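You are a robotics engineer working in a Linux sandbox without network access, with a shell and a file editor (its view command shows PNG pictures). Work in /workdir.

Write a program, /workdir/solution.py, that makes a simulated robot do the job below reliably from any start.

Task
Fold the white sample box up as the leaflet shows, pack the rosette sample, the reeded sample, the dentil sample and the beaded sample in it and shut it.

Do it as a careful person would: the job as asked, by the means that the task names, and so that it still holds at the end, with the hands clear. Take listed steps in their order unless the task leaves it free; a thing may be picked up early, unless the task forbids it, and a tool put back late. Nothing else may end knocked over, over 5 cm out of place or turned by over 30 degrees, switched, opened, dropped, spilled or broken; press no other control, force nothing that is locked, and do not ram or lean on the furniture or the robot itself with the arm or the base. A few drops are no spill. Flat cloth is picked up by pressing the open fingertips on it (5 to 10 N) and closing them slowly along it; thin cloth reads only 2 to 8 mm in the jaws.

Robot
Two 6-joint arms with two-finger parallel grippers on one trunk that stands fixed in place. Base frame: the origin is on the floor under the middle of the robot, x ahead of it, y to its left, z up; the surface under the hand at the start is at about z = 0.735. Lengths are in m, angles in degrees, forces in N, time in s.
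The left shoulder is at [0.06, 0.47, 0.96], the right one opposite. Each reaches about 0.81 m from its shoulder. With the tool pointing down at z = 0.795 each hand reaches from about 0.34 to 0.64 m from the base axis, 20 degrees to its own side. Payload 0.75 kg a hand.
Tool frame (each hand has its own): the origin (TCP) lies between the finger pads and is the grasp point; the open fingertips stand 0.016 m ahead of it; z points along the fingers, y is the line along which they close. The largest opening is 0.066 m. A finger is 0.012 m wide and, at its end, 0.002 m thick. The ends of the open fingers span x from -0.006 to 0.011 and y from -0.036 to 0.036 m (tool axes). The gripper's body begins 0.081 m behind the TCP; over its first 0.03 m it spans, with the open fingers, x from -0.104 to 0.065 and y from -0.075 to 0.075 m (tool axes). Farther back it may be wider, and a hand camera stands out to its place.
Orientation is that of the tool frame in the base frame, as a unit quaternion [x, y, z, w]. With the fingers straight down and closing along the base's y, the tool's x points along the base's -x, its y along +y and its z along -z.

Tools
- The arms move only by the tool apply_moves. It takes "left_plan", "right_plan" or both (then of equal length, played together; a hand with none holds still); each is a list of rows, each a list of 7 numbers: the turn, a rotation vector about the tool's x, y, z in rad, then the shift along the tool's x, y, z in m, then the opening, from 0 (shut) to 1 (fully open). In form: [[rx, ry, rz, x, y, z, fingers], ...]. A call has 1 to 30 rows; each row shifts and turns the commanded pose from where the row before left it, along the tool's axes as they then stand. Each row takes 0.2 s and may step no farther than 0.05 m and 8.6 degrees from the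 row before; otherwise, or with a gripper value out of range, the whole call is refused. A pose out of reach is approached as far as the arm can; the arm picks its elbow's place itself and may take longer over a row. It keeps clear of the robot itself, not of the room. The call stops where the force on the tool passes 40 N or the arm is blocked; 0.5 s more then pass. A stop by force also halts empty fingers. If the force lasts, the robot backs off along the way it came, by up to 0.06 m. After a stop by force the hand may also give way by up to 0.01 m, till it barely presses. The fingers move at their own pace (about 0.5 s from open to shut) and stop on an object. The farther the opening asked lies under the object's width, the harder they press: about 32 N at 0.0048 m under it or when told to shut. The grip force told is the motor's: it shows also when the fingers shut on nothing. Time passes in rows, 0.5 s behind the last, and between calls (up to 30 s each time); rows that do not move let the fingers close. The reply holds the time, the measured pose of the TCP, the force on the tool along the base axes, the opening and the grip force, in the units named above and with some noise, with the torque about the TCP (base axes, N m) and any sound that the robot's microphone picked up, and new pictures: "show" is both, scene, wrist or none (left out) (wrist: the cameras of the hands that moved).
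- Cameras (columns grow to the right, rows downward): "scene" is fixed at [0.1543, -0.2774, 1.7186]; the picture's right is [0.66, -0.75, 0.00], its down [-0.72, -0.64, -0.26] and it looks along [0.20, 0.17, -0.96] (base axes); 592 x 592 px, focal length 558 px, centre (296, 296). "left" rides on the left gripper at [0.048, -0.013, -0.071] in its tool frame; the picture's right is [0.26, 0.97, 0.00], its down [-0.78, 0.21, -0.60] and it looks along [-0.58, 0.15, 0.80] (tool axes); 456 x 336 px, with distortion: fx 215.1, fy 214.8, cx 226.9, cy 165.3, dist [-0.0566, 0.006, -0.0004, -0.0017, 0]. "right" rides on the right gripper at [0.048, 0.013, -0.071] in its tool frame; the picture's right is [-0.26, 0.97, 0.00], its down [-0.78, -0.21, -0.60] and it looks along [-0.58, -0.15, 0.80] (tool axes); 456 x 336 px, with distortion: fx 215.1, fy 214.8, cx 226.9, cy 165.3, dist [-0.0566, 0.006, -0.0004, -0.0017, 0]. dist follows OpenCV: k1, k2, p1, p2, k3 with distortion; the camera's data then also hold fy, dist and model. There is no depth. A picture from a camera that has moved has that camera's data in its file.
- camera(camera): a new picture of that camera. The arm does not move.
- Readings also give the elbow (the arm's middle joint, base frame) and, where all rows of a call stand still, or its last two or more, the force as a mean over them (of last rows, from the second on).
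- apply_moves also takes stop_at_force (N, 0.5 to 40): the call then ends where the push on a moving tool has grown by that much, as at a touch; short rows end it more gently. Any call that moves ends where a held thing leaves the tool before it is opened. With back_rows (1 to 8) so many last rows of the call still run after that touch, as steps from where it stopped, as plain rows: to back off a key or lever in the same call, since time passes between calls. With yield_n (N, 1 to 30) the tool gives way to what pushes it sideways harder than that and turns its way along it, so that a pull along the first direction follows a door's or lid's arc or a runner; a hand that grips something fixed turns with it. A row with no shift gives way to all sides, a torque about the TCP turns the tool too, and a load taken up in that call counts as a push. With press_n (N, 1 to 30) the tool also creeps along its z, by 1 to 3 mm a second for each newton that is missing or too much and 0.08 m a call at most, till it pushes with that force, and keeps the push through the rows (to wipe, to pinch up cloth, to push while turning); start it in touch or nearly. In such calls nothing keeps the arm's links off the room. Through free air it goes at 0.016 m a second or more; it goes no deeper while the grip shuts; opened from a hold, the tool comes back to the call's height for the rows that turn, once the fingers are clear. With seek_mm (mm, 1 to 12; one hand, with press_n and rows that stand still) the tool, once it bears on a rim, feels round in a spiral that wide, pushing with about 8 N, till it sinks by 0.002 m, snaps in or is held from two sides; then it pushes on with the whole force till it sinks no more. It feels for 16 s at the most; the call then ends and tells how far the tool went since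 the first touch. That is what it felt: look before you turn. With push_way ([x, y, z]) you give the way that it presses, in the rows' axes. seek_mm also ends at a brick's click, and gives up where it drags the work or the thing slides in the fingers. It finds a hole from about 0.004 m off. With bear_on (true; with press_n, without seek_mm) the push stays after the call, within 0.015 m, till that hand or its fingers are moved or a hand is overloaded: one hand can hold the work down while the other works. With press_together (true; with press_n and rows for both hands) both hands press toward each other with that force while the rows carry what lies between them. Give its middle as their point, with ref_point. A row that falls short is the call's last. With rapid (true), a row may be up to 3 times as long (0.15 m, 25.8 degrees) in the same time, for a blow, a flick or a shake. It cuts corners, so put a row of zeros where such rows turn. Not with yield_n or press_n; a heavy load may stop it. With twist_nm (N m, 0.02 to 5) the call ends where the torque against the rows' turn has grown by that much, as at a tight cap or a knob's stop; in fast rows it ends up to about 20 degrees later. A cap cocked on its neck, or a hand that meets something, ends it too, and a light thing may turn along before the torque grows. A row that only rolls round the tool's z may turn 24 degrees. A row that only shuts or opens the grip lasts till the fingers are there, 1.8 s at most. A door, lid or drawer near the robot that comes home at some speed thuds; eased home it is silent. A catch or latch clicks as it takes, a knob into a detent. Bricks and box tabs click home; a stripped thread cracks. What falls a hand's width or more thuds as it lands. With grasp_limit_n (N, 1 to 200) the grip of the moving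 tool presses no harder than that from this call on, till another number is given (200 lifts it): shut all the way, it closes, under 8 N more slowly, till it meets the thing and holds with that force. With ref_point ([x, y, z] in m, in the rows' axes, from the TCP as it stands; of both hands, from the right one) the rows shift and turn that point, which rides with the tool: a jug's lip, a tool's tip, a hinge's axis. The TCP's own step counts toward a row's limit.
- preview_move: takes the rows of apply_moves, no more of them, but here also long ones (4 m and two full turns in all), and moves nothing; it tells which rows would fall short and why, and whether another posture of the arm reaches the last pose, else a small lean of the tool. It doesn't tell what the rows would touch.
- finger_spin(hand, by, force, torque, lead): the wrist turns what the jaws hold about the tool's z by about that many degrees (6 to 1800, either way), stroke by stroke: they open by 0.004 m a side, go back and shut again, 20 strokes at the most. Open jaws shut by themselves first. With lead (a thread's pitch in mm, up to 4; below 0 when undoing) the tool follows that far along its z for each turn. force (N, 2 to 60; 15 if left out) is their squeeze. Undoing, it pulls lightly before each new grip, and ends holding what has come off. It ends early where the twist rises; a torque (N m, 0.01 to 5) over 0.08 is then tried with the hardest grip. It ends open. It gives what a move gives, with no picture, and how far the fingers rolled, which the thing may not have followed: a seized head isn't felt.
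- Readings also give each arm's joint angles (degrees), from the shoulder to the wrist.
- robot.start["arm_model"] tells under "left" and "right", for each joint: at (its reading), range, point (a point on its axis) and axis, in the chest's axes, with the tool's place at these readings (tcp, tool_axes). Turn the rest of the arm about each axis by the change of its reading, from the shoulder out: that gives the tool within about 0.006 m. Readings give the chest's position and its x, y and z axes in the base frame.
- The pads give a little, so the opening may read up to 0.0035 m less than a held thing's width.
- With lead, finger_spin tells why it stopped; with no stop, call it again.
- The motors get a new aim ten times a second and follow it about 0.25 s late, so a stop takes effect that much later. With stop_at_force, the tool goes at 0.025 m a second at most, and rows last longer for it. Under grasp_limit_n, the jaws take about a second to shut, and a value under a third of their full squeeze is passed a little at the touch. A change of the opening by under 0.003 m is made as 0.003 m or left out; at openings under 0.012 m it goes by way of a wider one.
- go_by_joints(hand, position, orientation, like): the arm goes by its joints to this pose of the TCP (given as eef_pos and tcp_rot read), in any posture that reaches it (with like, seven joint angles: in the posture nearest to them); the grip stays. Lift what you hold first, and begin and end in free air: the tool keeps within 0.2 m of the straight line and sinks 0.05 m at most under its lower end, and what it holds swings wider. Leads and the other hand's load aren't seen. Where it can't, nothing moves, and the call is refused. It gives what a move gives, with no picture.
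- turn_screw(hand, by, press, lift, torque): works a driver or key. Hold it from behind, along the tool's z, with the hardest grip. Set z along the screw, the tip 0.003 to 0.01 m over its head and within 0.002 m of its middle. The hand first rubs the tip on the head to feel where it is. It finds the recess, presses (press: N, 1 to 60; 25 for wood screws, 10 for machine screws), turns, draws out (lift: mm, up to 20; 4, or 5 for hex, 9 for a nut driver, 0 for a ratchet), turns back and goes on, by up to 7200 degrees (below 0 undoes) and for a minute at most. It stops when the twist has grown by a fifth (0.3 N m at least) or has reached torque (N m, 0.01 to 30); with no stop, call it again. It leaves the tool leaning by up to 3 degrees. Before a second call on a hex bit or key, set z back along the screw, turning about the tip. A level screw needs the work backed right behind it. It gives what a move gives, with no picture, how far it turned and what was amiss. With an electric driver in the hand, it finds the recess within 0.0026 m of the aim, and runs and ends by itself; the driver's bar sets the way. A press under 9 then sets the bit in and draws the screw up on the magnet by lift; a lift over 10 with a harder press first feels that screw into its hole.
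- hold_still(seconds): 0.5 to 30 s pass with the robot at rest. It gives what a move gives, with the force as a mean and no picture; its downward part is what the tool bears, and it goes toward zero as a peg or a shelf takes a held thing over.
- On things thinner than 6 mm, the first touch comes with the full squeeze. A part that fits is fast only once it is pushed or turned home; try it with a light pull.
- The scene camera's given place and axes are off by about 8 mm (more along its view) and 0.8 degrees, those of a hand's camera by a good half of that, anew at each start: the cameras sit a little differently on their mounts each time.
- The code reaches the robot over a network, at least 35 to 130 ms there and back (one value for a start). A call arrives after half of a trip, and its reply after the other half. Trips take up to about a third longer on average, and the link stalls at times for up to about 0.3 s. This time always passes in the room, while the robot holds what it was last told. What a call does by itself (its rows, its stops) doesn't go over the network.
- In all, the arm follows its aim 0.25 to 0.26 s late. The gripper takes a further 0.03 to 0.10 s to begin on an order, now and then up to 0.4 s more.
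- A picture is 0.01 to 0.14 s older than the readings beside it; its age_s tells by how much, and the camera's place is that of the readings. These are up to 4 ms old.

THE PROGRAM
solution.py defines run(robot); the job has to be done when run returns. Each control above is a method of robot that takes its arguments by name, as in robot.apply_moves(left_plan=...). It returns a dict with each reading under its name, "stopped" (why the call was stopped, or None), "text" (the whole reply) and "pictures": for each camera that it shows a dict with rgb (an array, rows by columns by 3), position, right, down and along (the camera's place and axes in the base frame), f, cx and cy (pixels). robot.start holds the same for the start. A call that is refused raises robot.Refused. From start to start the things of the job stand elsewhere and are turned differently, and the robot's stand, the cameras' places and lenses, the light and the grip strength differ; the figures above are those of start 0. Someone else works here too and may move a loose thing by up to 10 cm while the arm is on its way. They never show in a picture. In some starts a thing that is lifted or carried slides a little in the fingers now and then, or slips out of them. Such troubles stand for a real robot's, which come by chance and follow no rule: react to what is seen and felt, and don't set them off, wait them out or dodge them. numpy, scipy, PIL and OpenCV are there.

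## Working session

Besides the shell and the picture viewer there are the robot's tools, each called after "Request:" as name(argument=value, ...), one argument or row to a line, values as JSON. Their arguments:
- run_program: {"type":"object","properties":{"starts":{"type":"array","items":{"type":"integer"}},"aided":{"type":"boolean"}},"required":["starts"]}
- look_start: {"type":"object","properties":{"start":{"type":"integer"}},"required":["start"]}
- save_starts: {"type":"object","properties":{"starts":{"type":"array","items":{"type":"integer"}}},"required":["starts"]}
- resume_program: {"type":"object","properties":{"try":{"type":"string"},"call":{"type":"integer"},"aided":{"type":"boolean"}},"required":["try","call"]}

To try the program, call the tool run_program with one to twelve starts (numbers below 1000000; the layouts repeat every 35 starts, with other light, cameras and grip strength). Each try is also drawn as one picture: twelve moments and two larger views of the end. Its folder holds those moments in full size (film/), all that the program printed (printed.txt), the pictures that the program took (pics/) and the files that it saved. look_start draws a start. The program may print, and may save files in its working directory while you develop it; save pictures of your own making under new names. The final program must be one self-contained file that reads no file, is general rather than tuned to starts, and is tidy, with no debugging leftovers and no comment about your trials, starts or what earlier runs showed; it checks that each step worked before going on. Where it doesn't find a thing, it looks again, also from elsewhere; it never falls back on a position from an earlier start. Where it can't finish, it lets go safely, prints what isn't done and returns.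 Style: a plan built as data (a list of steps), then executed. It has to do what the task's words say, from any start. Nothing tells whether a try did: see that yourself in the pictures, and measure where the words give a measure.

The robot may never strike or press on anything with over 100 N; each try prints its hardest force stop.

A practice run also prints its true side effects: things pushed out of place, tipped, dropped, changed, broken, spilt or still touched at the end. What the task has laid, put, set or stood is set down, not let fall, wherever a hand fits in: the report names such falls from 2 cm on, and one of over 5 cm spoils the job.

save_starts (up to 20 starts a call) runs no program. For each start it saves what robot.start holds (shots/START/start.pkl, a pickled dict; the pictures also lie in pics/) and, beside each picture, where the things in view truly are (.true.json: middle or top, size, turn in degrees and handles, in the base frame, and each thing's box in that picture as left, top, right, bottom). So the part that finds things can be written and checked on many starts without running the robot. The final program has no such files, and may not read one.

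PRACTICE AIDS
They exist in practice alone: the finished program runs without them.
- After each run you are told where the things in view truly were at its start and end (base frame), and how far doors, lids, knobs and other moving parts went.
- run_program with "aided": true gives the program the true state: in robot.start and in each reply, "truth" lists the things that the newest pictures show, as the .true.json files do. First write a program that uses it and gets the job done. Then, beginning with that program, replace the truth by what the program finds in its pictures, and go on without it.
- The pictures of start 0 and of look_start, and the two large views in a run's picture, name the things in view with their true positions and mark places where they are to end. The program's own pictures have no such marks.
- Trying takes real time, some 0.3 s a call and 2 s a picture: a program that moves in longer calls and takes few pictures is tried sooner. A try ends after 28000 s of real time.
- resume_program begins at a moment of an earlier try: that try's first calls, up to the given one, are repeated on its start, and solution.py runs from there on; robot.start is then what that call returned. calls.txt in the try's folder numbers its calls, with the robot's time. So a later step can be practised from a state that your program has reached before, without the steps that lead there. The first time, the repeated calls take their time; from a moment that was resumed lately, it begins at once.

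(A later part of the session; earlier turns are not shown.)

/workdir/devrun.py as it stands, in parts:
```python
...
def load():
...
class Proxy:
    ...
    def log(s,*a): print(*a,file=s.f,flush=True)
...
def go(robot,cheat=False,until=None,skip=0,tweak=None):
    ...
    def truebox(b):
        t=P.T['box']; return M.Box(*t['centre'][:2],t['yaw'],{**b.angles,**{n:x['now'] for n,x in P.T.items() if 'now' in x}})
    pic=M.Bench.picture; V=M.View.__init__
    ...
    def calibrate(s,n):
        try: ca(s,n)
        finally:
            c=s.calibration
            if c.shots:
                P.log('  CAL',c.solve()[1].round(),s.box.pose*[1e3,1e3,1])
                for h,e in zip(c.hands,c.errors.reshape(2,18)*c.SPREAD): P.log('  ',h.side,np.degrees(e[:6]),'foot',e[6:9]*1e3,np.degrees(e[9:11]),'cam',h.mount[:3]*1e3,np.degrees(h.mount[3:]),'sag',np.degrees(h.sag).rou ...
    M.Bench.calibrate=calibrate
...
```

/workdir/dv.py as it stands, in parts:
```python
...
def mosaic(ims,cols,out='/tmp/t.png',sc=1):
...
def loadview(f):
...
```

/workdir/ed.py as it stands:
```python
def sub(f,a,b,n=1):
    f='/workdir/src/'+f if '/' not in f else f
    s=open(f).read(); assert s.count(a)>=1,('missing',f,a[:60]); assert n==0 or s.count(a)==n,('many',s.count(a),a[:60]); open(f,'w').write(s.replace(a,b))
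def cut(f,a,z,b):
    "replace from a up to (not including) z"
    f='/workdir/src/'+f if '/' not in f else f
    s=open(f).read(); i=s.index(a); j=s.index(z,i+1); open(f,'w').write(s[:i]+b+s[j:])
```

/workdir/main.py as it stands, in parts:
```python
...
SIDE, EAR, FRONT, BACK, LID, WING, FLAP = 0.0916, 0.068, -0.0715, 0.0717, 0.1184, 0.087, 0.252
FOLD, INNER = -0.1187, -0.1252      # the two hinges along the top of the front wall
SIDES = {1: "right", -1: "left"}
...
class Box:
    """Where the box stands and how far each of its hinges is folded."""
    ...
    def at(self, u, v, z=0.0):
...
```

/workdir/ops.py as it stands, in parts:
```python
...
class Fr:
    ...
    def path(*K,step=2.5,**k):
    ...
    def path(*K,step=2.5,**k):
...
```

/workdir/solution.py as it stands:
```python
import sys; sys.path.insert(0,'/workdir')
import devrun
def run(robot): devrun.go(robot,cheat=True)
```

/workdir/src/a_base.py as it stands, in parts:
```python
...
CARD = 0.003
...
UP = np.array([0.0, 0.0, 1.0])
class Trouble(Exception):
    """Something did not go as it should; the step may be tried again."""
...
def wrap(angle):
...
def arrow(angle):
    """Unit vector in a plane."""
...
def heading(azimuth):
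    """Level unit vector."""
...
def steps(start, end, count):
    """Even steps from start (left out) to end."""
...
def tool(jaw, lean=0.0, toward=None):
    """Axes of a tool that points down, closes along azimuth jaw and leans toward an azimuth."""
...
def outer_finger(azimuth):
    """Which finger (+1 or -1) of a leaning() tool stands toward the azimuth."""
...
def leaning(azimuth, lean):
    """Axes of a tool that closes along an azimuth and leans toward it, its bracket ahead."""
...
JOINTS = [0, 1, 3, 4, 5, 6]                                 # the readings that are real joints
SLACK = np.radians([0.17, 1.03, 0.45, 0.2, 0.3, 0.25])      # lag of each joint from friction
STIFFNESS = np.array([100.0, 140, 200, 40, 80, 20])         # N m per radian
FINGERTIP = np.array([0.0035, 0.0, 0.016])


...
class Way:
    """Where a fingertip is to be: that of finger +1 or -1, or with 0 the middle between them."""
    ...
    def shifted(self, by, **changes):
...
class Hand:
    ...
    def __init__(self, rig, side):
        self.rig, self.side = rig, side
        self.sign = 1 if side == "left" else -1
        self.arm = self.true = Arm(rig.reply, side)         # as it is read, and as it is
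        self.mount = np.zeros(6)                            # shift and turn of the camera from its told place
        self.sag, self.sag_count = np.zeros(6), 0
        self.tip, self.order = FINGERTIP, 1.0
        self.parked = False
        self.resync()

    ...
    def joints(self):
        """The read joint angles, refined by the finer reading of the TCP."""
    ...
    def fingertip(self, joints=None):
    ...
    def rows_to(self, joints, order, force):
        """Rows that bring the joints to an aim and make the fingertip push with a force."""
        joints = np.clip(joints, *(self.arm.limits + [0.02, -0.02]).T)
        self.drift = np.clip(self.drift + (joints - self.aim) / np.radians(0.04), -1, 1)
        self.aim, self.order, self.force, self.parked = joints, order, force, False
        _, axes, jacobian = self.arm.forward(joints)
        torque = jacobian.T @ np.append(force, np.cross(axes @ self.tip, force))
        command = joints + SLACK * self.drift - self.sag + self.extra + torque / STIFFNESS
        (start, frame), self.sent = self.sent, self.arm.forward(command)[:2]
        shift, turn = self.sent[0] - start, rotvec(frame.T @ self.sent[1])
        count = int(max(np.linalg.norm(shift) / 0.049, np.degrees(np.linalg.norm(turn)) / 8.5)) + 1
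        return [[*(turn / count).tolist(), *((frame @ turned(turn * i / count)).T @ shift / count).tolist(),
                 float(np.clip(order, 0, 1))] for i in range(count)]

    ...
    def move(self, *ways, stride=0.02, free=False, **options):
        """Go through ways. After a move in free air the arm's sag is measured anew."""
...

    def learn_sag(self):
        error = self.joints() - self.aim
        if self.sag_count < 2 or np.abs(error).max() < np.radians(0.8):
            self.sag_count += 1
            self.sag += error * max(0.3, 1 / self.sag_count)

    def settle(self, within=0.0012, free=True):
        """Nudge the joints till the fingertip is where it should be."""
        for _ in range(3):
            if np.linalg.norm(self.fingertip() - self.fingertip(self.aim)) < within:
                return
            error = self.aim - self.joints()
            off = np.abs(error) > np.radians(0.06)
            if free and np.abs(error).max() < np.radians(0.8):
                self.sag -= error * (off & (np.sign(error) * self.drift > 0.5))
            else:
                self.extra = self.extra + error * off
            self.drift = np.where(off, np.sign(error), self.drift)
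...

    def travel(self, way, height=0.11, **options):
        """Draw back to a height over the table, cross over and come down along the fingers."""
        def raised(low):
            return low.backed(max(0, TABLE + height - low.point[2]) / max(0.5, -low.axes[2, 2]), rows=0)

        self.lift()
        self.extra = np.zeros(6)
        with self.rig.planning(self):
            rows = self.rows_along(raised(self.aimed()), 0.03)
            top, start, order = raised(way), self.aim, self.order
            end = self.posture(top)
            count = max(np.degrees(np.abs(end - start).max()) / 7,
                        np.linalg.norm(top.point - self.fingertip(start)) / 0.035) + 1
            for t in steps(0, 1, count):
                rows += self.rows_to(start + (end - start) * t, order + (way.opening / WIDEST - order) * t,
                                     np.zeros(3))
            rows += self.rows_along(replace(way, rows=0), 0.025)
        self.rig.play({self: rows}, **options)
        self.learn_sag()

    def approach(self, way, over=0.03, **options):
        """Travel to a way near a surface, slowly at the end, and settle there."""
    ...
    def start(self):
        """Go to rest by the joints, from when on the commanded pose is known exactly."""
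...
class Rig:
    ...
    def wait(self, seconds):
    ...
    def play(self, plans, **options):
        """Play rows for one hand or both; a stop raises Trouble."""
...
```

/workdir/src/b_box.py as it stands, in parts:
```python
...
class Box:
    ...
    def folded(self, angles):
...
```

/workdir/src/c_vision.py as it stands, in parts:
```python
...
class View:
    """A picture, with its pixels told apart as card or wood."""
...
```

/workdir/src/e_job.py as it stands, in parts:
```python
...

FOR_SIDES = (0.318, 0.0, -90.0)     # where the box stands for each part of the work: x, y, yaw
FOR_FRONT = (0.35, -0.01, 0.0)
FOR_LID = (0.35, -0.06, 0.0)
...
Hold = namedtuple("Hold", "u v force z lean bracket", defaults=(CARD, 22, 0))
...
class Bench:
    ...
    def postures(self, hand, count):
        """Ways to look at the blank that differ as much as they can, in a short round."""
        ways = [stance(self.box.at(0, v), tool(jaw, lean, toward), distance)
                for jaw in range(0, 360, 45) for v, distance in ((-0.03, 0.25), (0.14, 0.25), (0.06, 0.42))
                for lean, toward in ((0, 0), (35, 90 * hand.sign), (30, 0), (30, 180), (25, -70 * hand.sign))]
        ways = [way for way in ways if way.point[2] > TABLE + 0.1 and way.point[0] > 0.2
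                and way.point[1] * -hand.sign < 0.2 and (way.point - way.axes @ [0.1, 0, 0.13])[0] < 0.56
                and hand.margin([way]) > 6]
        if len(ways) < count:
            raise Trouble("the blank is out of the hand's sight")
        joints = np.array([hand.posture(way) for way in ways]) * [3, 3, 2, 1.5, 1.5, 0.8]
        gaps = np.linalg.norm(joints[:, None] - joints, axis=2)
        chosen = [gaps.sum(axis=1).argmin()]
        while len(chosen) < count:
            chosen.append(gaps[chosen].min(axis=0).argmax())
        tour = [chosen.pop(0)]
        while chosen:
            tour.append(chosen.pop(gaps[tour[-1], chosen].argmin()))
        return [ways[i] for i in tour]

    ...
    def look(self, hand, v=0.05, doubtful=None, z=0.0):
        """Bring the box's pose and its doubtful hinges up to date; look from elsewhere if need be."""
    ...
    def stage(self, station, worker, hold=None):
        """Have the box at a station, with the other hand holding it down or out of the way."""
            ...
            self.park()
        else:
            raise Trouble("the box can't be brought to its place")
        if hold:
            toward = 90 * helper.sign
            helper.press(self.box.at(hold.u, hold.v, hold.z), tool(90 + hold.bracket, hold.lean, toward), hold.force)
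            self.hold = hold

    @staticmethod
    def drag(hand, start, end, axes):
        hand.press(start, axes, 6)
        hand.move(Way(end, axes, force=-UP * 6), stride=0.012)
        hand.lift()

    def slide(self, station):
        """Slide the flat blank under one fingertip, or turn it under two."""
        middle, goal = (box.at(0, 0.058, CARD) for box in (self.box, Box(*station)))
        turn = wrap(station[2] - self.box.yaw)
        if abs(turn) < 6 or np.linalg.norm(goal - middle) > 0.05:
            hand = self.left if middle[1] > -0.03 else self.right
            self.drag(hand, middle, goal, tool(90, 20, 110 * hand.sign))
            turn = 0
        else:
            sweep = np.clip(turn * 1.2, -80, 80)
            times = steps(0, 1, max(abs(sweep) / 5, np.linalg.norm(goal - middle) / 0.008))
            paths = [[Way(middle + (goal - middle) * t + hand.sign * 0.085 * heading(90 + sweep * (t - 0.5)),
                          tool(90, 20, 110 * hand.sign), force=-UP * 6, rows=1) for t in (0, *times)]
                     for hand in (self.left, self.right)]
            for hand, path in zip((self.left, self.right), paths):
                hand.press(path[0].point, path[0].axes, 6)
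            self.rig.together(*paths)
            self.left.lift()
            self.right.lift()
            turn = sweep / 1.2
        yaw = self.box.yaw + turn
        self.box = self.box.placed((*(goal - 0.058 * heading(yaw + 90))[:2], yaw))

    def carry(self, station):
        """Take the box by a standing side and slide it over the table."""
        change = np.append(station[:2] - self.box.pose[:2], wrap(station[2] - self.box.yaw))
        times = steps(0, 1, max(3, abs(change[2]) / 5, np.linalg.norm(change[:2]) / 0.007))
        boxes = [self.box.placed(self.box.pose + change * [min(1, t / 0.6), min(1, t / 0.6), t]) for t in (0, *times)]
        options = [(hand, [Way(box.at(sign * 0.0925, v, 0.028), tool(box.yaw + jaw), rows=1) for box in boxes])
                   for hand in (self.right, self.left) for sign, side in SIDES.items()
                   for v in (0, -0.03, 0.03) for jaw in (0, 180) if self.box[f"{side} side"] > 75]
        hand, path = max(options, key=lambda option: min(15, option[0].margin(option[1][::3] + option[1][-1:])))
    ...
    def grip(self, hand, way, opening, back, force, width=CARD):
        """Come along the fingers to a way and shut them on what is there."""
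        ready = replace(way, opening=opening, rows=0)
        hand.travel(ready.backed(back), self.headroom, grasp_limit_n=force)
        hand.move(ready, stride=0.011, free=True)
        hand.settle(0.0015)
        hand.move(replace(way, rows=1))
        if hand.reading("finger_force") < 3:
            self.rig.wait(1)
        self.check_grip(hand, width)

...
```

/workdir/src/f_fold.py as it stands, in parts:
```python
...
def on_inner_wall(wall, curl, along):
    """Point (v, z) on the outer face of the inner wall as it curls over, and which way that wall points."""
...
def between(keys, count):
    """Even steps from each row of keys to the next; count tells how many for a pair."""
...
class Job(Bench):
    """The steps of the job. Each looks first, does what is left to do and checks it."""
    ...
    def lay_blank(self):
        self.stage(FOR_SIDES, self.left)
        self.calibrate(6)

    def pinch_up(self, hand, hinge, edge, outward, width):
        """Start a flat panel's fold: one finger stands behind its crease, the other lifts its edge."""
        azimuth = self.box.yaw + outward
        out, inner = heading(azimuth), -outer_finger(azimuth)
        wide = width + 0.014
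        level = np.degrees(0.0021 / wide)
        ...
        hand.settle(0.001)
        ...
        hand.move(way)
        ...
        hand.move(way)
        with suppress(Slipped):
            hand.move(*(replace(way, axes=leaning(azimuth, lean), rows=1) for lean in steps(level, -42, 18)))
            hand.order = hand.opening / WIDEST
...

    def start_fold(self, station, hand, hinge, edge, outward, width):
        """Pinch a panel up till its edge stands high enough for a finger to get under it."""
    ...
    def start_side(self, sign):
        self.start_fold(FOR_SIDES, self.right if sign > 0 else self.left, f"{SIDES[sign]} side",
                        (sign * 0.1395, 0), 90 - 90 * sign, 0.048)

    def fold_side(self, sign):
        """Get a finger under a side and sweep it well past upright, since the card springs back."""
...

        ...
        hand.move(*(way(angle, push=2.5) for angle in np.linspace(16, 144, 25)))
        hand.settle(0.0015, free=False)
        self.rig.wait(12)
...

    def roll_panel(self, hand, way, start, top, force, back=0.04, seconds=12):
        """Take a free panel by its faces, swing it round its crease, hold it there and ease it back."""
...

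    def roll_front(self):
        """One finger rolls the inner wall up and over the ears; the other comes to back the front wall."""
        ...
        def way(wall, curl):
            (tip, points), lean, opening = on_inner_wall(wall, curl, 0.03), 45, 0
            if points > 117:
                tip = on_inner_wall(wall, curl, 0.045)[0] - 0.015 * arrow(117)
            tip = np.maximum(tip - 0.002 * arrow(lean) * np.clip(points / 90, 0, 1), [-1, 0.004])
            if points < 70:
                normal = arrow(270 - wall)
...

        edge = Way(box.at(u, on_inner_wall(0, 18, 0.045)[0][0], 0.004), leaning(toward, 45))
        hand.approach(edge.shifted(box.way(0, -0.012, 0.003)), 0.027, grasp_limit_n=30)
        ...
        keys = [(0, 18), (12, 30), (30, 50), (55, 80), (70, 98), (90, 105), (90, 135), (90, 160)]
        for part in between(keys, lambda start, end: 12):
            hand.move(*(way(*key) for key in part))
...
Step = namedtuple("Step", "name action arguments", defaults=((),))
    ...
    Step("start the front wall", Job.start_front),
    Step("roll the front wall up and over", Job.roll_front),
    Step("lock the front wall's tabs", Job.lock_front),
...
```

```bash
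cd /workdir; for r in runs/021* runs/022* runs/023*; do echo $r; grep -n -A14 -E "^ *(R )?under|under" $r/log.txt | cut -c1-200 | head -18; done; grep -n "def chain" -A8 ops.py | cut -c1-200
```

```text
runs/021_start12
16:under r 24 e [ 2.5 -6.3 -1.8] F [-10 -15   9] op 0.0 18.2 | 0.351 -0.004 y1 rs=88 rfe=89 wt=-2 iw=10 rbe=86 ls=84 lfe=86 lbe=87
17-[12 30] l45 op0.000 r 25 e [ 4.9 -3.3  2.2] F [-1 -8 -6] op 0.0 18.2 | 0.352 -0.004 y2 rs=88 rfe=89 wt=10 iw=37 rbe=86 ls=84 lfe=86 lbe=87
18-[30 50] l45 op0.000 r 26 e [ 2.5 -0.5 -0.4] F [-1 -5 -7] op 0.0 18.1 | 0.352 -0.004 y2 rs=88 rfe=89 fw=27 wt=13 iw=43 rbe=86 ls=84 lfe=86 lbe=87
19-[55 80] l45 op0.025 r 27 e [-0.8  0.2 -3.9] F [-7 -9  7] op 0.025 0.1 | 0.352 -0.004 y2 rs=88 rfe=89 fw=80 wt=5 iw=27 rbe=86 ls=84 lfe=88 lbe=87
20-[70 98] l45 op0.039 r 28 e [ 1.  -2.  -0.8] F [-11 -14  12] op 0.0382 0.5 | 0.352 -0.004 y2 rs=88 rfe=112 fw=92 wt=34 iw=37 rbe=86 ls=84 lfe=102 lbe=87
21-[ 90 105] l31 op0.041 r 29 e [ 4.8 -2.9  3.1] F [ -9 -12  12] op 0.0415 1.0 | 0.352 -0.004 y2 rs=88 rfe=108 fw=91 wt=53 iw=45 rbe=86 ls=84 lfe=100 lbe=87
22-[ 90 135] l12 op0.030 r 30 e [ 2.6 -2.1 -0.3] F [-7 -9  7] op 0.0315 1.3 | 0.352 -0.004 y2 rs=88 rfe=89 fw=88 wt=82 iw=54 rbe=86 ls=88 lfe=90 lbe=87
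23-[ 90 160] l0 op0.019 r 31 e [ 2.1 -0.7 -0.2] F [3 8 8] op 0.0198 2.5 | 0.352 -0.004 y2 rs=90 rfe=90 fw=89 wt=93 iw=67 rbe=86 ls=90 lfe=90 lbe=87
24-[ 90 178] l0 op0.011 r 32 e [1.8 3.6 3.5] F [12 20  0] op 0.0177 15.3 | 0.352 -0.004 y2 rs=90 rfe=90 fw=89 wt=89 iw=73 rbe=86 ls=89 lfe=90 lbe=87
25-squeeze r 33 e [2.  3.  3.7] F [13 16  0] op 0.017 22.6 | 0.352 -0.004 y2 rs=90 rfe=90 fw=89 wt=87 iw=77 rbe=86 ls=89 lfe=90 lbe=87
26-held r 34 e [2.1 3.1 4.1] F [10 11 -2] op 0.0165 23.2 | 0.352 -0.005 y1 rs=90 rfe=90 fw=89 wt=85 iw=79 rbe=86 ls=89 lfe=90 lbe=87
27-free r 35 e [-1.5 -1.2 -5.7] F [ 0  0 -8] op 0.03 0.0 | 0.352 -0.005 y1 rs=88 rfe=89 fw=56 wt=55 iw=46 rbe=86 ls=85 lfe=87 lbe=87
runs/022_start12
runs/023_start12
103:def chain(a0,curl,r):
104-    "outer-face points (s,z): on the front wall, on the inner wall; inner wall's direction"
105-    p0=180-a0; c1=min(90,max(0,curl-18)*.5*(1+max(0,curl-120)/540)); p2=p0-curl
106-    H0=np.array([0,.0015]); H2=H0+.0472*d2(p0)+.0065*d2(p0-c1)
107-    return H2+r*d2(p2)+.0015*d2(p2+90),p2
108-def roll(b,H,u=.0,r=.030,lam=45):
109-    f=Fr(b); toward=f.yaw-90; s=facing(toward,lam)[1]; A=lambda l:facing(toward,l)[0]
110-    X=lambda p:f(u,-.0715+p[0],p[1])
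111-    def w(a0,curl,F=0):
```

```bash
cd /workdir; cat > /tmp/e.py <<'EOF'
import sys; sys.path.insert(0,'/workdir')
from ed import *
f='a_base.py'
cut(f,'SLACK = np.radians','STIFFNESS','''SLACK = np.radians([0.13, 0.7, 0.3, 0.15, 0.3, 0.23])       # lag of each joint from friction
SLACK_GAIN = np.radians(0.065)                              # and more of it for each N m of load
DROOP = np.radians([0, 0.19, 0.15, 0.65, 0.5, 0])           # for each N m of the arm's own weight
''')
sub(f,'''        torque = jacobian.T @ np.append(force, np.cross(axes @ self.tip, force))
        command = joints + SLACK * self.drift - self.sag + self.extra + torque / STIFFNESS
''','''        push, load = (jacobian.T @ np.append(f, np.cross(axes @ at, f)) for f, at in ((force, self.tip), (-UP * 9, PALM)))
        load[1] += 4 * np.sin(joints[1] + 0.2)
        command = (joints + (SLACK + SLACK_GAIN * np.abs(load)) * self.drift - DROOP * load - self.sag
                   + self.extra + push / STIFFNESS)
''')
sub(f,'FINGERTIP = np.array([0.0035, 0.0, 0.016])\n','FINGERTIP, PALM = np.array([0.0035, 0.0, 0.016]), np.array([-0.02, 0.0, -0.12])\n')
cut(f,'    def learn_sag(self):','    def travel(','''    def learn_sag(self):
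        error = self.joints() - self.aim
        if np.abs(error).max() < np.radians(1.2):
            self.sag = self.sag + 0.2 * error

    def settle(self, within=0.0012):
        """Nudge the joints till the fingertip is where it should be; one that turns back stays short."""
        for _ in range(4):
            if np.linalg.norm(self.fingertip() - self.fingertip(self.aim)) < within:
                return
            error = self.aim - self.joints()
            off = np.abs(error) > np.radians([0.05, 0.06, 0.07, 0.12, 0.12, 0.5])
            self.extra = self.extra + error * off * np.where(np.sign(error) * self.drift > 0.5, 1, -0.5)
            self.drift = np.where(off, np.sign(error), self.drift)
            self.rig.play({self: self.rows_to(self.aim, self.order, self.force)})

''')
sub(f,'self.sag, self.sag_count = np.zeros(6), 0','self.sag = np.zeros(6)')
sub('e_job.py','hand.settle(0.0015, free=False)','hand.settle(0.0015)')
f='e_job.py'
sub(f,'FOR_SIDES = (0.318, 0.0, -90.0)     # where the box stands for each part of the work: x, y, yaw\n','''# Where the box stands for each part of the work: x, y, yaw.
FOR_LEFT_SIDE = (0.318, 0.04, -90.0)
FOR_SIDES = (0.318, -0.03, -90.0)
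''')
sub(f,'''for v, distance in ((-0.03, 0.25), (0.14, 0.25), (0.06, 0.42))
                for lean, toward in ((0, 0), (35, 90 * hand.sign), (30, 0), (30, 180), (25, -70 * hand.sign))]''','''for v, distance in ((-0.03, 0.25), (0.14, 0.25), (0.06, 0.42))
                for lean, toward in ((0, 0), (35, 90), (52, 70), (45, 120), (30, 0), (30, 180), (25, -70))]''')
sub(f,'tool(jaw, lean, toward), distance)\n                for jaw','tool(jaw, lean, toward * hand.sign), distance)\n                for jaw')
sub(f,'[0] < 0.56','[0] < 0.6')
sub(f,'''        if len(ways) < count:
            raise Trouble("the blank is out of the hand's sight")''','''        if len(ways) < 3:
            raise Trouble("the blank is out of the hand's sight")''')
sub(f,'while len(chosen) < count:','while len(chosen) < min(count, len(ways)):')
f='f_fold.py'
sub(f,'self.stage(FOR_SIDES, self.left)\n','self.stage(FOR_LEFT_SIDE, self.left)\n')
sub(f,'''        self.start_fold(FOR_SIDES, self.right if sign > 0 else self.left, f"{SIDES[sign]} side",
                        (sign * 0.1395, 0), 90 - 90 * sign, 0.048)''','''        station, hand = (FOR_SIDES, self.right) if sign > 0 else (FOR_LEFT_SIDE, self.left)
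        self.start_fold(station, hand, f"{SIDES[sign]} side", (sign * 0.139, 0), 90 - 90 * sign, 0.048)''')
sub(f,'''        with suppress(Slipped):
            hand.move(*(replace(way, axes=leaning(azimuth, lean)''','''        with suppress(Trouble):
            hand.move(*(replace(way, axes=leaning(azimuth, lean)''')
cut(f,'    def fold_side(self, sign):','    def roll_panel','''    @staticmethod
    def sweep(hand, crease, outward, top, seconds):
        """Get a finger under a started panel and sweep it well past its place, since card springs back."""
        out, toward = heading(outward), 90 * hand.sign

        def way(angle, radius=0.038, push=0.0):
            radial, normal = (arrow(a) @ [out, UP] for a in (angle, angle + 90))
            return Way(crease + radial * radius - normal * CARD / 2, leaning(toward, 44), 0.02, outer_finger(toward),
                       normal * push, 1)

        hand.approach(way(0, 0.06).shifted(UP * 0.008, rows=0), 0.026)
        hand.move(way(0, 0.04).shifted(UP * 0.0055, rows=4))
        hand.move(*(way(angle, push=2.5) for angle in np.linspace(16, top, top // 6 + 1)))
        hand.settle(0.0015)
        hand.rig.wait(seconds)
        hand.extra = np.zeros(6)
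        hand.move(*(way(angle) for angle in steps(top, top / 2, 7)), replace(way(top / 2, 0.068), rows=3))

    def fold_side(self, sign):
        hand, hinge = self.right if sign > 0 else self.left, f"{SIDES[sign]} side"
        self.stage(FOR_SIDES, hand, Hold(0, 0, 9))
        box = self.look(hand, 0, {hinge: (0, 100)})
        self.sweep(hand, box.at(sign * SIDE, 0, CARD / 2), box.yaw + 90 - 90 * sign, 144, 12)
        self.box = box.folded({hinge: 88})
        angle = self.look(hand, 0, {hinge: (0, 110)})[hinge]
        if angle < 80:
            raise Trouble(f"the {hinge} stands at {angle:.0f} degrees")
        self.box = self.box.folded({f"{SIDES[sign]} {end} ear": -8 for end in ("front", "back")})

''')
sub(f,'''    def roll_front(self):''','''    def break_front(self):
        """Loosen the creases along the front wall's top; stiff, they would push the ears in and not bend."""
        hand = self.right
        self.stage(FOR_FRONT, hand, Hold(0, -0.084, 12, lean=35))
        box = self.look(hand, -0.05)
        self.sweep(hand, box.at(0, FOLD - 0.005, 0.004), box.yaw - 90, 120, 8)
        self.box = box.folded({"wall top": 35, "inner wall": 33})
        if self.look(hand, -0.05, {"inner wall": (-30, 75)})["inner wall"] < 10:
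            raise Trouble("the inner wall has stayed flat")

    def roll_front(self):''')
cut(f,'            (tip, points), lean, opening = on_inner_wall(wall, curl, 0.03), 45, 0','            if points < 70:','''            (tip, points), lean, opening = on_inner_wall(wall, curl, 0.03), 45, 0
            tip = tip - 0.002 * arrow(lean) * np.clip(points / 90, 0, 1)
''')
cut(f,'        edge = Way(box.at(u, on_inner_wall','        for part in between(keys, lambda start, end: 12)','''        hand.travel(replace(way(0, 35), force=np.zeros(3)), grasp_limit_n=30)
        hand.settle(0.002)
        keys = [(0, 35), (3, 72), (28, 85), (60, 95), (88, 105), (90, 135), (90, 160)]
''')
sub(f,'''    Step("roll the front wall up''','''    Step("loosen the front wall's creases", Job.break_front),
    Step("roll the front wall up''')
f='./devrun.py'
sub(f,"t=P.T['box']; return M.Box(*t['centre'][:2],t['yaw'],","t=P.T['box']; g=getattr(job,'gauge',np.zeros(3)); return M.Box(*(np.r_[t['centre'][:2],t['yaw']]+g),")
sub(f,"            if c.shots:\n","            if c.shots:\n                if 'box' in P.T: s.gauge=s.box.pose-np.r_[P.T['box']['centre'][:2],P.T['box']['yaw']]; s.gauge[2]=M.wrap(s.gauge[2]); P.log('  gauge',s.gauge*[1e3,1e3,1])\n")
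EOF
python3 /tmp/e.py; sh build.sh; cat mock2.py | head -70; cat > t2.py <<'EOF'
from dv import *
fs=sorted(glob.glob('runs/03[67]*/views/*_tray.pkl')); print(len(fs)); ims=[]
for f in fs:
    v,T,fresh,more=loadview(f)
    if v.hand: ims.append(v.raw['rgb'][...,::-1].copy() if 0 else np.array(pickle.load(open(f,'rb'))[0]['rgb'])[...,::-1])
EOF
sed -i 's/ims.append(v.raw.*/ims.append(np.array(pickle.load(open(f,"rb"))[0]["rgb"])[...,::-1])/' t2.py; echo "mosaic(ims[:9],3)" >> t2.py; python3 t2.py
```

```text
import sys,pickle,json,traceback,numpy as np
from scipy.spatial import cKDTree
import main as M
from dv import truth0
from mock import BODY,FING,NF
from kin import Arm,qof,R
def cloud(arm,q,op):
    p,Rm=arm.fk(q); F=FING+[0,op/2,0]; return p+np.vstack([F,F*[1,-1,1],BODY])@Rm.T
class Mock:
    class Refused(Exception): pass
    def __init__(s,k):
        s.start=pickle.load(open(f'/workdir/shots/{k}/start.pkl','rb')); s.o=dict(s.start); s.arm={h:Arm(s.start,h) for h in('left','right')}
        s.q={h:qof(s.start,h) for h in s.arm}; s.cloud={h:cloud(s.arm[h],s.q[h],.066) for h in s.arm}; s.n=0; s.t=0; s.pics=0; s.seen=set()
        s.o['stopped']=None
    def apply_moves(s,**kw):
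        s.o=dict(s.o); s.n+=1; worst={}; plans={h:kw[h+'_plan'] for h in s.arm if kw.get(h+'_plan')}; P={h:s.arm[h].fk(s.q[h]) for h in plans}
        N=len(list(plans.values())[0]); assert N<=30; s.t+=.2*N+.5
        for i in range(N):
            for h,rows in plans.items():
                r=rows[i]; assert np.linalg.norm(r[3:6])<=.05 and np.linalg.norm(r[:3])<=np.radians(8.6) and 0<=r[6]<=1
                p,Rm=P[h]; P[h]=p,Rm=p+Rm@r[3:6],Rm@R.from_rotvec(r[:3]).as_matrix(); s.q[h],e=s.arm[h].ik(p,Rm,s.q[h])
                s.cloud[h]=C=cloud(s.arm[h],s.q[h],r[6]*.066); other=s.cloud['left' if h=='right' else 'right']
                d={'slab':np.maximum(C[:,0]-.18,C[:,2]-.833).min(),'table':C[NF:,2].min()-.735,'hands':cKDTree(other).query(C)[0].min()-.008,'leaflet':.61+.012-C[:,0].max(),
                   'limit':np.degrees(min((s.q[h]-s.arm[h].lim[:,0]).min(),(s.arm[h].lim[:,1]-s.q[h]).min()))/1e3+.006}
                if s.job.box['left side']>50: d['body-box']=cKDTree(s.job.box.rim(p)[0]).query(C[NF:])[0].min()
                for k,v in d.items(): worst[k]=min(v,worst.get(k,1))
                s.o[h+'_eef_pos']=list(p); s.o[h+'_opening']=r[6]*.066; s.o[h+'_joint angles']=list(np.insert(np.degrees(s.q[h]),2,0)); s.o[h+'_finger_force']=10
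        bad={k:round(v*1e3)-6*(k=='limit') for k,v in worst.items() if v<.012}
        if bad:
            fr=[f for f in traceback.extract_stack() if f.filename.endswith('main.py') and f.name not in('play','move','attempt','run')]
            key=(tuple(f.lineno for f in fr),tuple(bad))
            if key not in s.seen: s.seen.add(key); print(' ',s.name,list(plans),bad,[f'{f.name}:{f.lineno}' for f in fr][-3:])
        return s.o
    def go_by_joints(s,hand,like,position,**k):
        s.q[hand]=np.radians(np.delete(like,2)); s.o=dict(s.o); s.o[hand+'_joint angles']=like; s.o[hand+'_eef_pos']=position; s.cloud[hand]=cloud(s.arm[hand],s.q[hand],.066); return s.o
    def hold_still(s,seconds): s.n+=1; s.t+=seconds; return s.o
class J(M.Job):
    def picture(s,hand,way=None):
        if way: hand.travel(way,s.headroom)
        s.rig.robot.pics+=1
    def scene(s): return None
    def find_blank(s): t=T['white sample box']; s.box=M.Box(*t['centre'][:2],t['yaw'])
    def calibrate(s,n):
        for h in(s.left,s.right):
            s.park()
            for w in s.postures(h,n): s.picture(h,w)
        s.park()
    def read_box(s,view,doubtful): return M.Fit(s.box,None,None,200,1)
    def check_grip(s,*a): pass
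def ft(view,middle,span): return (job.tray if job.tray is not None else np.r_[T['sample tray']['centre'][:2],T['sample tray']['yaw']]),1
def fs(view,name,middle,span):
    t=T[name+' sample']; return np.r_[np.array(t['centre'][:2])-T['sample tray']['centre'][:2]+job.tray[:2],t['yaw']],1
M.find_tray,M.find_sample=ft,fs
for k in map(int,sys.argv[1].split(',')):
    T=truth0(k); r=Mock(k); job=r.job=J(r); job.rig.clicks=2
    if 'sample tray' not in T or len([n for n in T if n.endswith('sample')])<4: T={**truth0(12),**T}
    for step in M.PLAN[:int(sys.argv[2]) if sys.argv[2:] else None]:
        r.name=step.name
        try: getattr(job,step.action.__name__)(*step.arguments)
        except M.Trouble as e: print('  TROUBLE',step.name,e,[f'{f.name}:{f.lineno}' for f in traceback.extract_tb(e.__traceback__)][1:5])
    print(k,'calls',r.n,'pics',r.pics,'t',round(r.t))
12
```

View /tmp/t.png

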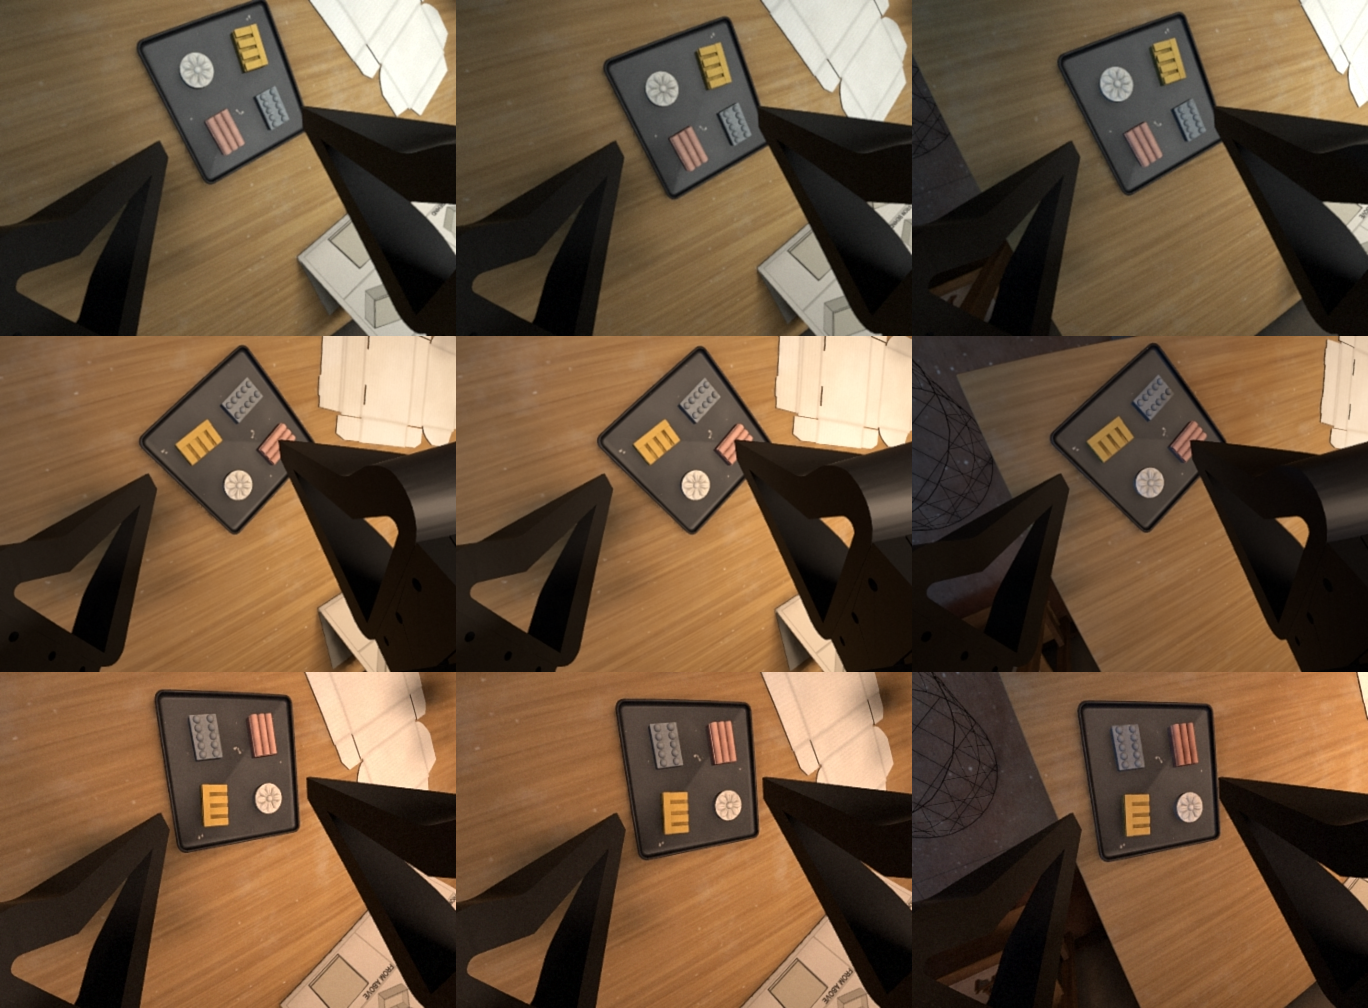

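```bash
cd /workdir; cat > t2.py <<'EOF'
from dv import *
D={}
for k in range(35):
    st=pickle.load(open(f'shots/{k}/start.pkl','rb'))
    for c in('right','scene'):
        T={t['name']:t for t in json.load(open(f'shots/{k}/pics/000_{c}.true.json'))['things']}
        if 'sample tray' not in T or sum(n.endswith('sample') for n in T)<4: continue
        v=M.View(st['pictures'][c]); r,g,b=np.moveaxis(np.log(v.colour),2,0); sh=np.dstack([g-r,b-r,np.maximum(r,g)])
        key=[a for a in T['sample tray'] if 'box' in a or 'pic' in a][0]
        def med(t,f,q=50):
            l,tp,rr,bt=t[key]; cx,cy,w,h=(l+rr)/2,(tp+bt)/2,(rr-l)*f/2,(bt-tp)*f/2; return np.median(sh[int(cy-h):int(cy+h)+1,int(cx-w):int(cx+w)+1].reshape(-1,3),axis=0)
        ctr=np.mean([[(T[n][key][0]+T[n][key][2])/2,(T[n][key][1]+T[n][key][3])/2] for n in T if n.endswith('sample')],0).astype(int)
        fl=np.median(sh[ctr[1]-6:ctr[1]+7,ctr[0]-6:ctr[0]+7].reshape(-1,3),axis=0)
        if fl[2]<-1.4: continue
        D.setdefault((c,'floor'),[]).append(fl)
        for n in M.SAMPLES:
            m=med(T[n+' sample'],.5)
            if m[2]>-1: D.setdefault((c,n),[]).append(m-fl); D.setdefault((c,n+'/w'),[]).append(m)
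for k,v in D.items(): v=np.array(v); print(k,len(v),np.median(v,0).round(2),'min',np.percentile(v,4,axis=0).round(2),'max',np.percentile(v,96,axis=0).round(2))
ims=[]
for f in sorted(glob.glob('runs/03[67]*/views/*_tray.pkl')):
    v,*_=loadview(f)
    if v.hand: p=np.log(v.colour[...,2]/v.colour[...,0]); ims.append(cv2.applyColorMap(np.uint8(np.clip(p/.8*200+50,0,255)),cv2.COLORMAP_JET))
mosaic([ims[i] for i in(2,5,8)],3,sc=.8)
EOF
python3 t2.py; python3 mock2.py 8,6 2>&1 | grep -v "{'leaflet': -\?[0-9]*} " | cut -c1-200
```

```text
  lay the blank between the arms ['left'] {'slab': -7} ['lay_blank:1098', 'travel:329']
  lay the blank between the arms ['left'] {'slab': -6} ['park:849', 'park:363', 'travel:329']
  fold up the right side ['left'] {'body-box': 4} ['fold_side:1160', 'stage:961', 'press:344']
  start the front wall ['right'] {'body-box': 2} ['start_front:1193', 'start_fold:1133', 'pinch_up:1118']
  start the front wall ['right'] {'body-box': 4} ['start_front:1193', 'start_fold:1133', 'pinch_up:1120']
  loosen the front wall's creases ['left'] {'table': 6, 'body-box': 2} ['break_front:1198', 'stage:961', 'press:344']
  loosen the front wall's creases ['right'] {'hands': 11} ['break_front:1200', 'sweep:1152']
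  loosen the front wall's creases ['right'] {'hands': 5} ['break_front:1200', 'sweep:1153', 'settle:310']
  loosen the front wall's creases ['right'] {'hands': 12} ['break_front:1200', 'sweep:1156']
  roll the front wall up and over ['left'] {'slab': 11, 'body-box': 12} ['roll_front:1208', 'stage:961', 'press:344']
  raise the back wall ['right'] {'body-box': 1} ['raise_back:1264', 'stage:961', 'press:344']
  fold the right wing ['left'] {'limit': 4} ['roll_panel:1171', 'grip:1011', 'travel:329']
  fold the right wing ['left'] {'body-box': 5} ['fold_wing:1307', 'roll_panel:1172']
  fold the right wing ['left'] {'body-box': 6} ['fold_wing:1307', 'roll_panel:1175']
  shut the box ['left'] {'body-box': 1} ['shut:1394']
  shut the box ['left'] {'body-box': 1} ['shut:1396', 'lower_lid:1378']
  shut the box ['left'] {'body-box': 10} ['shut:1405', 'lower_lid:1378']
  make room for the tray ['right'] {'body-box': 2} ['push_box_away:1434']
8 calls 525 pics 91 t 1201
  find the blank and calibrate the arms ['left'] {'slab': -18} ['survey:1088', 'travel:329']
  lay the blank between the arms ['left'] {'slab': -6} ['lay_blank:1098', 'travel:329']
  lay the blank between the arms ['left'] {'slab': -6} ['park:849', 'park:363', 'travel:329']
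  fold up the right side ['left'] {'body-box': 4} ['fold_side:1160', 'stage:961', 'press:344']
  start the front wall ['right'] {'body-box': 2} ['start_front:1193', 'start_fold:1133', 'pinch_up:1118']
  start the front wall ['right'] {'body-box': 4} ['start_front:1193', 'start_fold:1133', 'pinch_up:1120']
  loosen the front wall's creases ['left'] {'table': 6, 'body-box': 2} ['break_front:1198', 'stage:961', 'press:344']
  loosen the front wall's creases ['right'] {'hands': 11} ['break_front:1200', 'sweep:1152']
  loosen the front wall's creases ['right'] {'hands': 5} ['break_front:1200', 'sweep:1153', 'settle:310']
  loosen the front wall's creases ['right'] {'hands': 12} ['break_front:1200', 'sweep:1156']
  roll the front wall up and over ['left'] {'slab': 11, 'body-box': 12} ['roll_front:1208', 'stage:961', 'press:344']
  raise the back wall ['right'] {'body-box': 1} ['raise_back:1264', 'stage:961', 'press:344']
  fold the right wing ['left'] {'limit': 4} ['roll_panel:1171', 'grip:1011', 'travel:329']
  fold the right wing ['left'] {'body-box': 5} ['fold_wing:1307', 'roll_panel:1172']
  fold the right wing ['left'] {'body-box': 6} ['fold_wing:1307', 'roll_panel:1175']
  shut the box ['left'] {'body-box': 1} ['shut:1394']
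  shut the box ['left'] {'body-box': 1} ['shut:1396', 'lower_lid:1378']
  shut the box ['left'] {'body-box': 10} ['shut:1405', 'lower_lid:1378']
  make room for the tray ['right'] {'body-box': 2} ['push_box_away:1434']
6 calls 518 pics 91 t 1211
numpy/_core/fromnumeric.py:3860: RuntimeWarning: Mean of empty slice.
  return _methods._mean(a, axis=axis, dtype=dtype,
numpy/_core/_methods.py:136: RuntimeWarning: invalid value encountered in divide
  ret = um.true_divide(
Traceback (most recent call last):
  File "/workdir/t2.py", line 12, in <module>
    ctr=np.mean([[(T[n][key][0]+T[n][key][2])/2,(T[n][key][1]+T[n][key][3])/2] for n in T if n.endswith('sample')],0).astype(int)
                   ~~~~^^^^^
KeyError: 'box'
```

View /tmp/t.png

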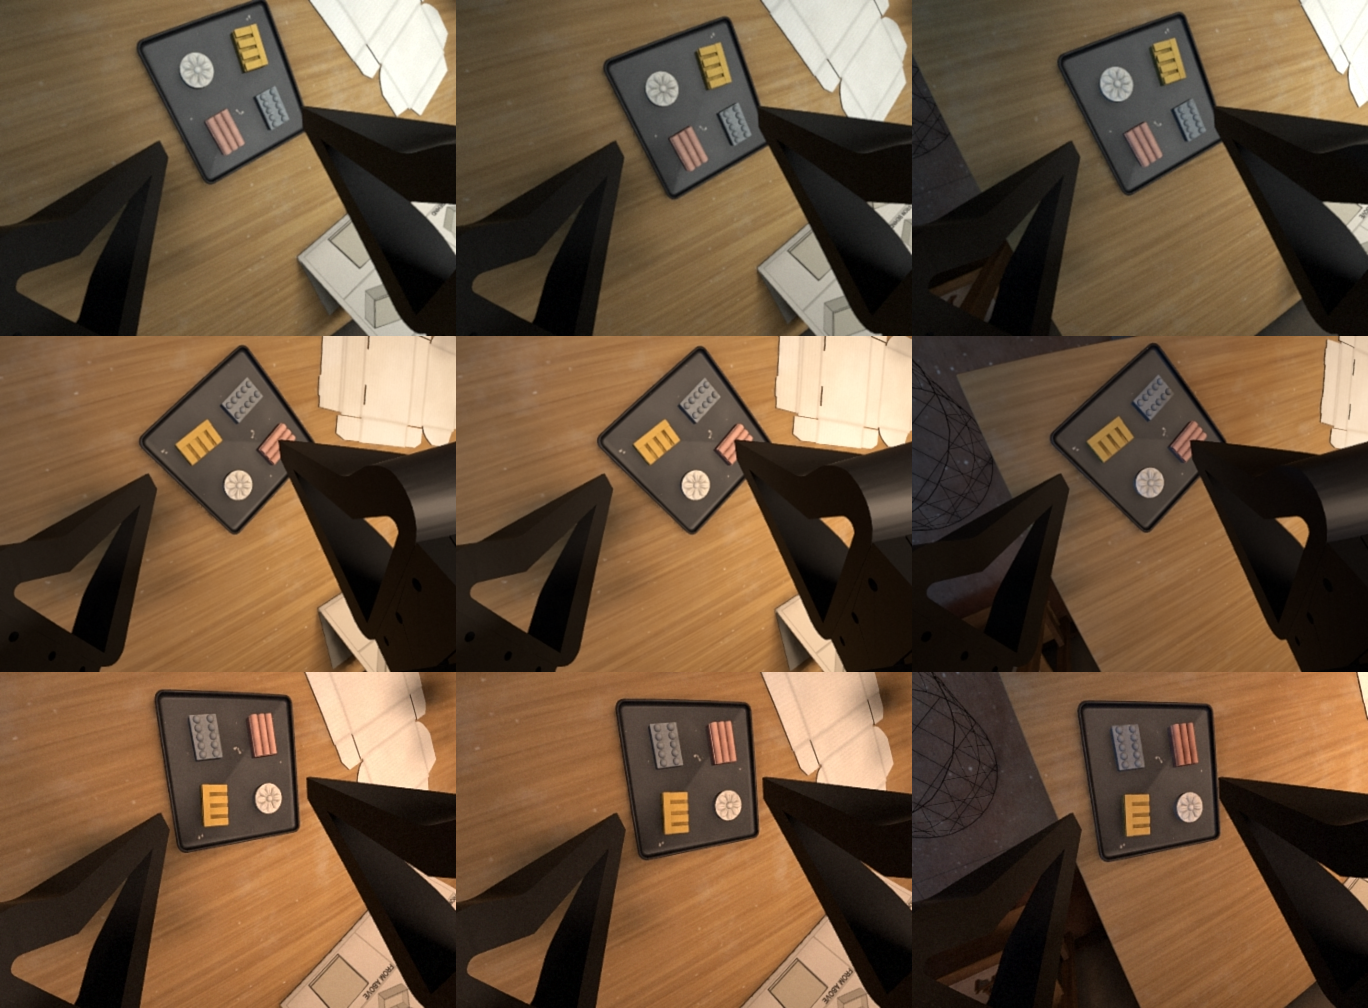

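```bash
cd /workdir; sed -i "s/if 'sample tray' not in T or sum(n.endswith('sample') for n in T)<4: continue/if 'sample tray' not in T or sum(n.endswith('sample') and 'box' in T[n] for n in T)<4: continue/" t2.py; python3 t2.py 2>&1 | grep -v Warn | cut -c1-150; grep -n "BODY\|FING" mock.py | head -5 | cut -c1-330; R=runs/037_start3; python3 - <<'EOF'
import cv2,glob,numpy as np
a=cv2.imread('/tmp/t.png'); f=sorted(glob.glob('/workdir/runs/037_start3/film/*.png')); b=cv2.imread(f[9]); print(b.shape)
b=cv2.resize(b,None,fx=a.shape[1]/b.shape[1]*.8,fy=a.shape[1]/b.shape[1]*.8); m=np.zeros((a.shape[0]+b.shape[0],a.shape[1],3),np.uint8); m[:a.shape[0]]=a; m[a.shape[0]:,:b.shape[1]]=b; cv2.imwrite('/tmp/t.png',m)
EOF
```

```text
  return _methods._mean(a, axis=axis, dtype=dtype,
  ret = um.true_divide(
('right', 'floor') 23 [ 0.22  0.58 -0.54] min [ 0.18  0.55 -1.12] max [ 0.23  0.64 -0.1 ]
('right', 'rosette') 20 [-0.01 -0.05  0.97] min [-0.05 -0.14  0.32] max [0.09 0.04 1.37]
('right', 'rosette/w') 20 [0.21 0.53 0.45] min [ 0.17  0.43 -0.12] max [0.27 0.63 0.6 ]
('right', 'reeded') 22 [-0.25 -0.36  0.7 ] min [-0.28 -0.43  0.2 ] max [-0.18 -0.29  1.19]
('right', 'reeded/w') 22 [-0.04  0.23  0.18] min [-0.05  0.18 -0.24] max [-0.    0.29  0.32]
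('right', 'dentil') 21 [-0.18 -0.82  0.86] min [-0.2  -0.85 -0.22] max [-0.11 -0.53  1.19]
('right', 'dentil/w') 21 [ 0.04 -0.22  0.3 ] min [ 0.02 -0.26 -0.47] max [0.08 0.04 0.46]
('right', 'beaded') 22 [0.05 0.06 0.55] min [0.03 0.01 0.19] max [0.08 0.15 1.07]
('right', 'beaded/w') 22 [0.26 0.65 0.1 ] min [ 0.24  0.62 -0.42] max [0.29 0.72 0.22]
('scene', 'floor') 24 [ 0.23  0.64 -0.75] min [ 0.21  0.59 -1.2 ] max [ 0.37  1.04 -0.31]
('scene', 'rosette') 24 [-0.01 -0.07  1.22] min [-0.16 -0.48  0.61] max [ 0.01 -0.02  1.55]
('scene', 'rosette/w') 24 [0.22 0.57 0.44] min [ 0.21  0.54 -0.08] max [0.24 0.61 0.56]
('scene', 'reeded') 23 [-0.26 -0.39  0.82] min [-0.4  -0.79  0.26] max [-0.23 -0.3   1.18]
('scene', 'reeded/w') 23 [-0.03  0.26  0.06] min [-0.05  0.23 -0.21] max [-0.01  0.31  0.28]
('scene', 'dentil') 24 [-0.19 -0.82  1.01] min [-0.35 -1.22  0.49] max [-0.17 -0.73  1.24]
('scene', 'dentil/w') 24 [ 0.04 -0.18  0.23] min [ 0.03 -0.23 -0.24] max [ 0.07 -0.08  0.42]
('scene', 'beaded') 24 [0.04 0.06 0.78] min [-0.11 -0.34  0.43] max [0.1  0.18 1.07]
('scene', 'beaded/w') 24 [0.27 0.69 0.02] min [ 0.26  0.67 -0.39] max [0.33 0.81 0.24]
8:BODY=np.vstack([grid((-.03,.03),(-.075,.075),(-.111,-.081)),grid((-.104,-.03),(-.025,.025),(-.135,-.085)),grid((.035,.065),(-.028,.028),(-.09,-.06)),grid((-.035,.035),(-.04,.04),(-.23,-.11),.02)])
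9:FING=np.array([(.0035+a*(.005+.22*t),b*(.002+.32*t),.016-t) for t in np.arange(0,.098,.012) for a in(-1,0,1) for b in(0,1)]); NF=2*len(FING)
11:    p,Rm=arm.fk(q); F=FING+[0,op/2,0]; return p+np.vstack([F,F*[1,-1,1],BODY])@Rm.T
(400, 640, 3)
```

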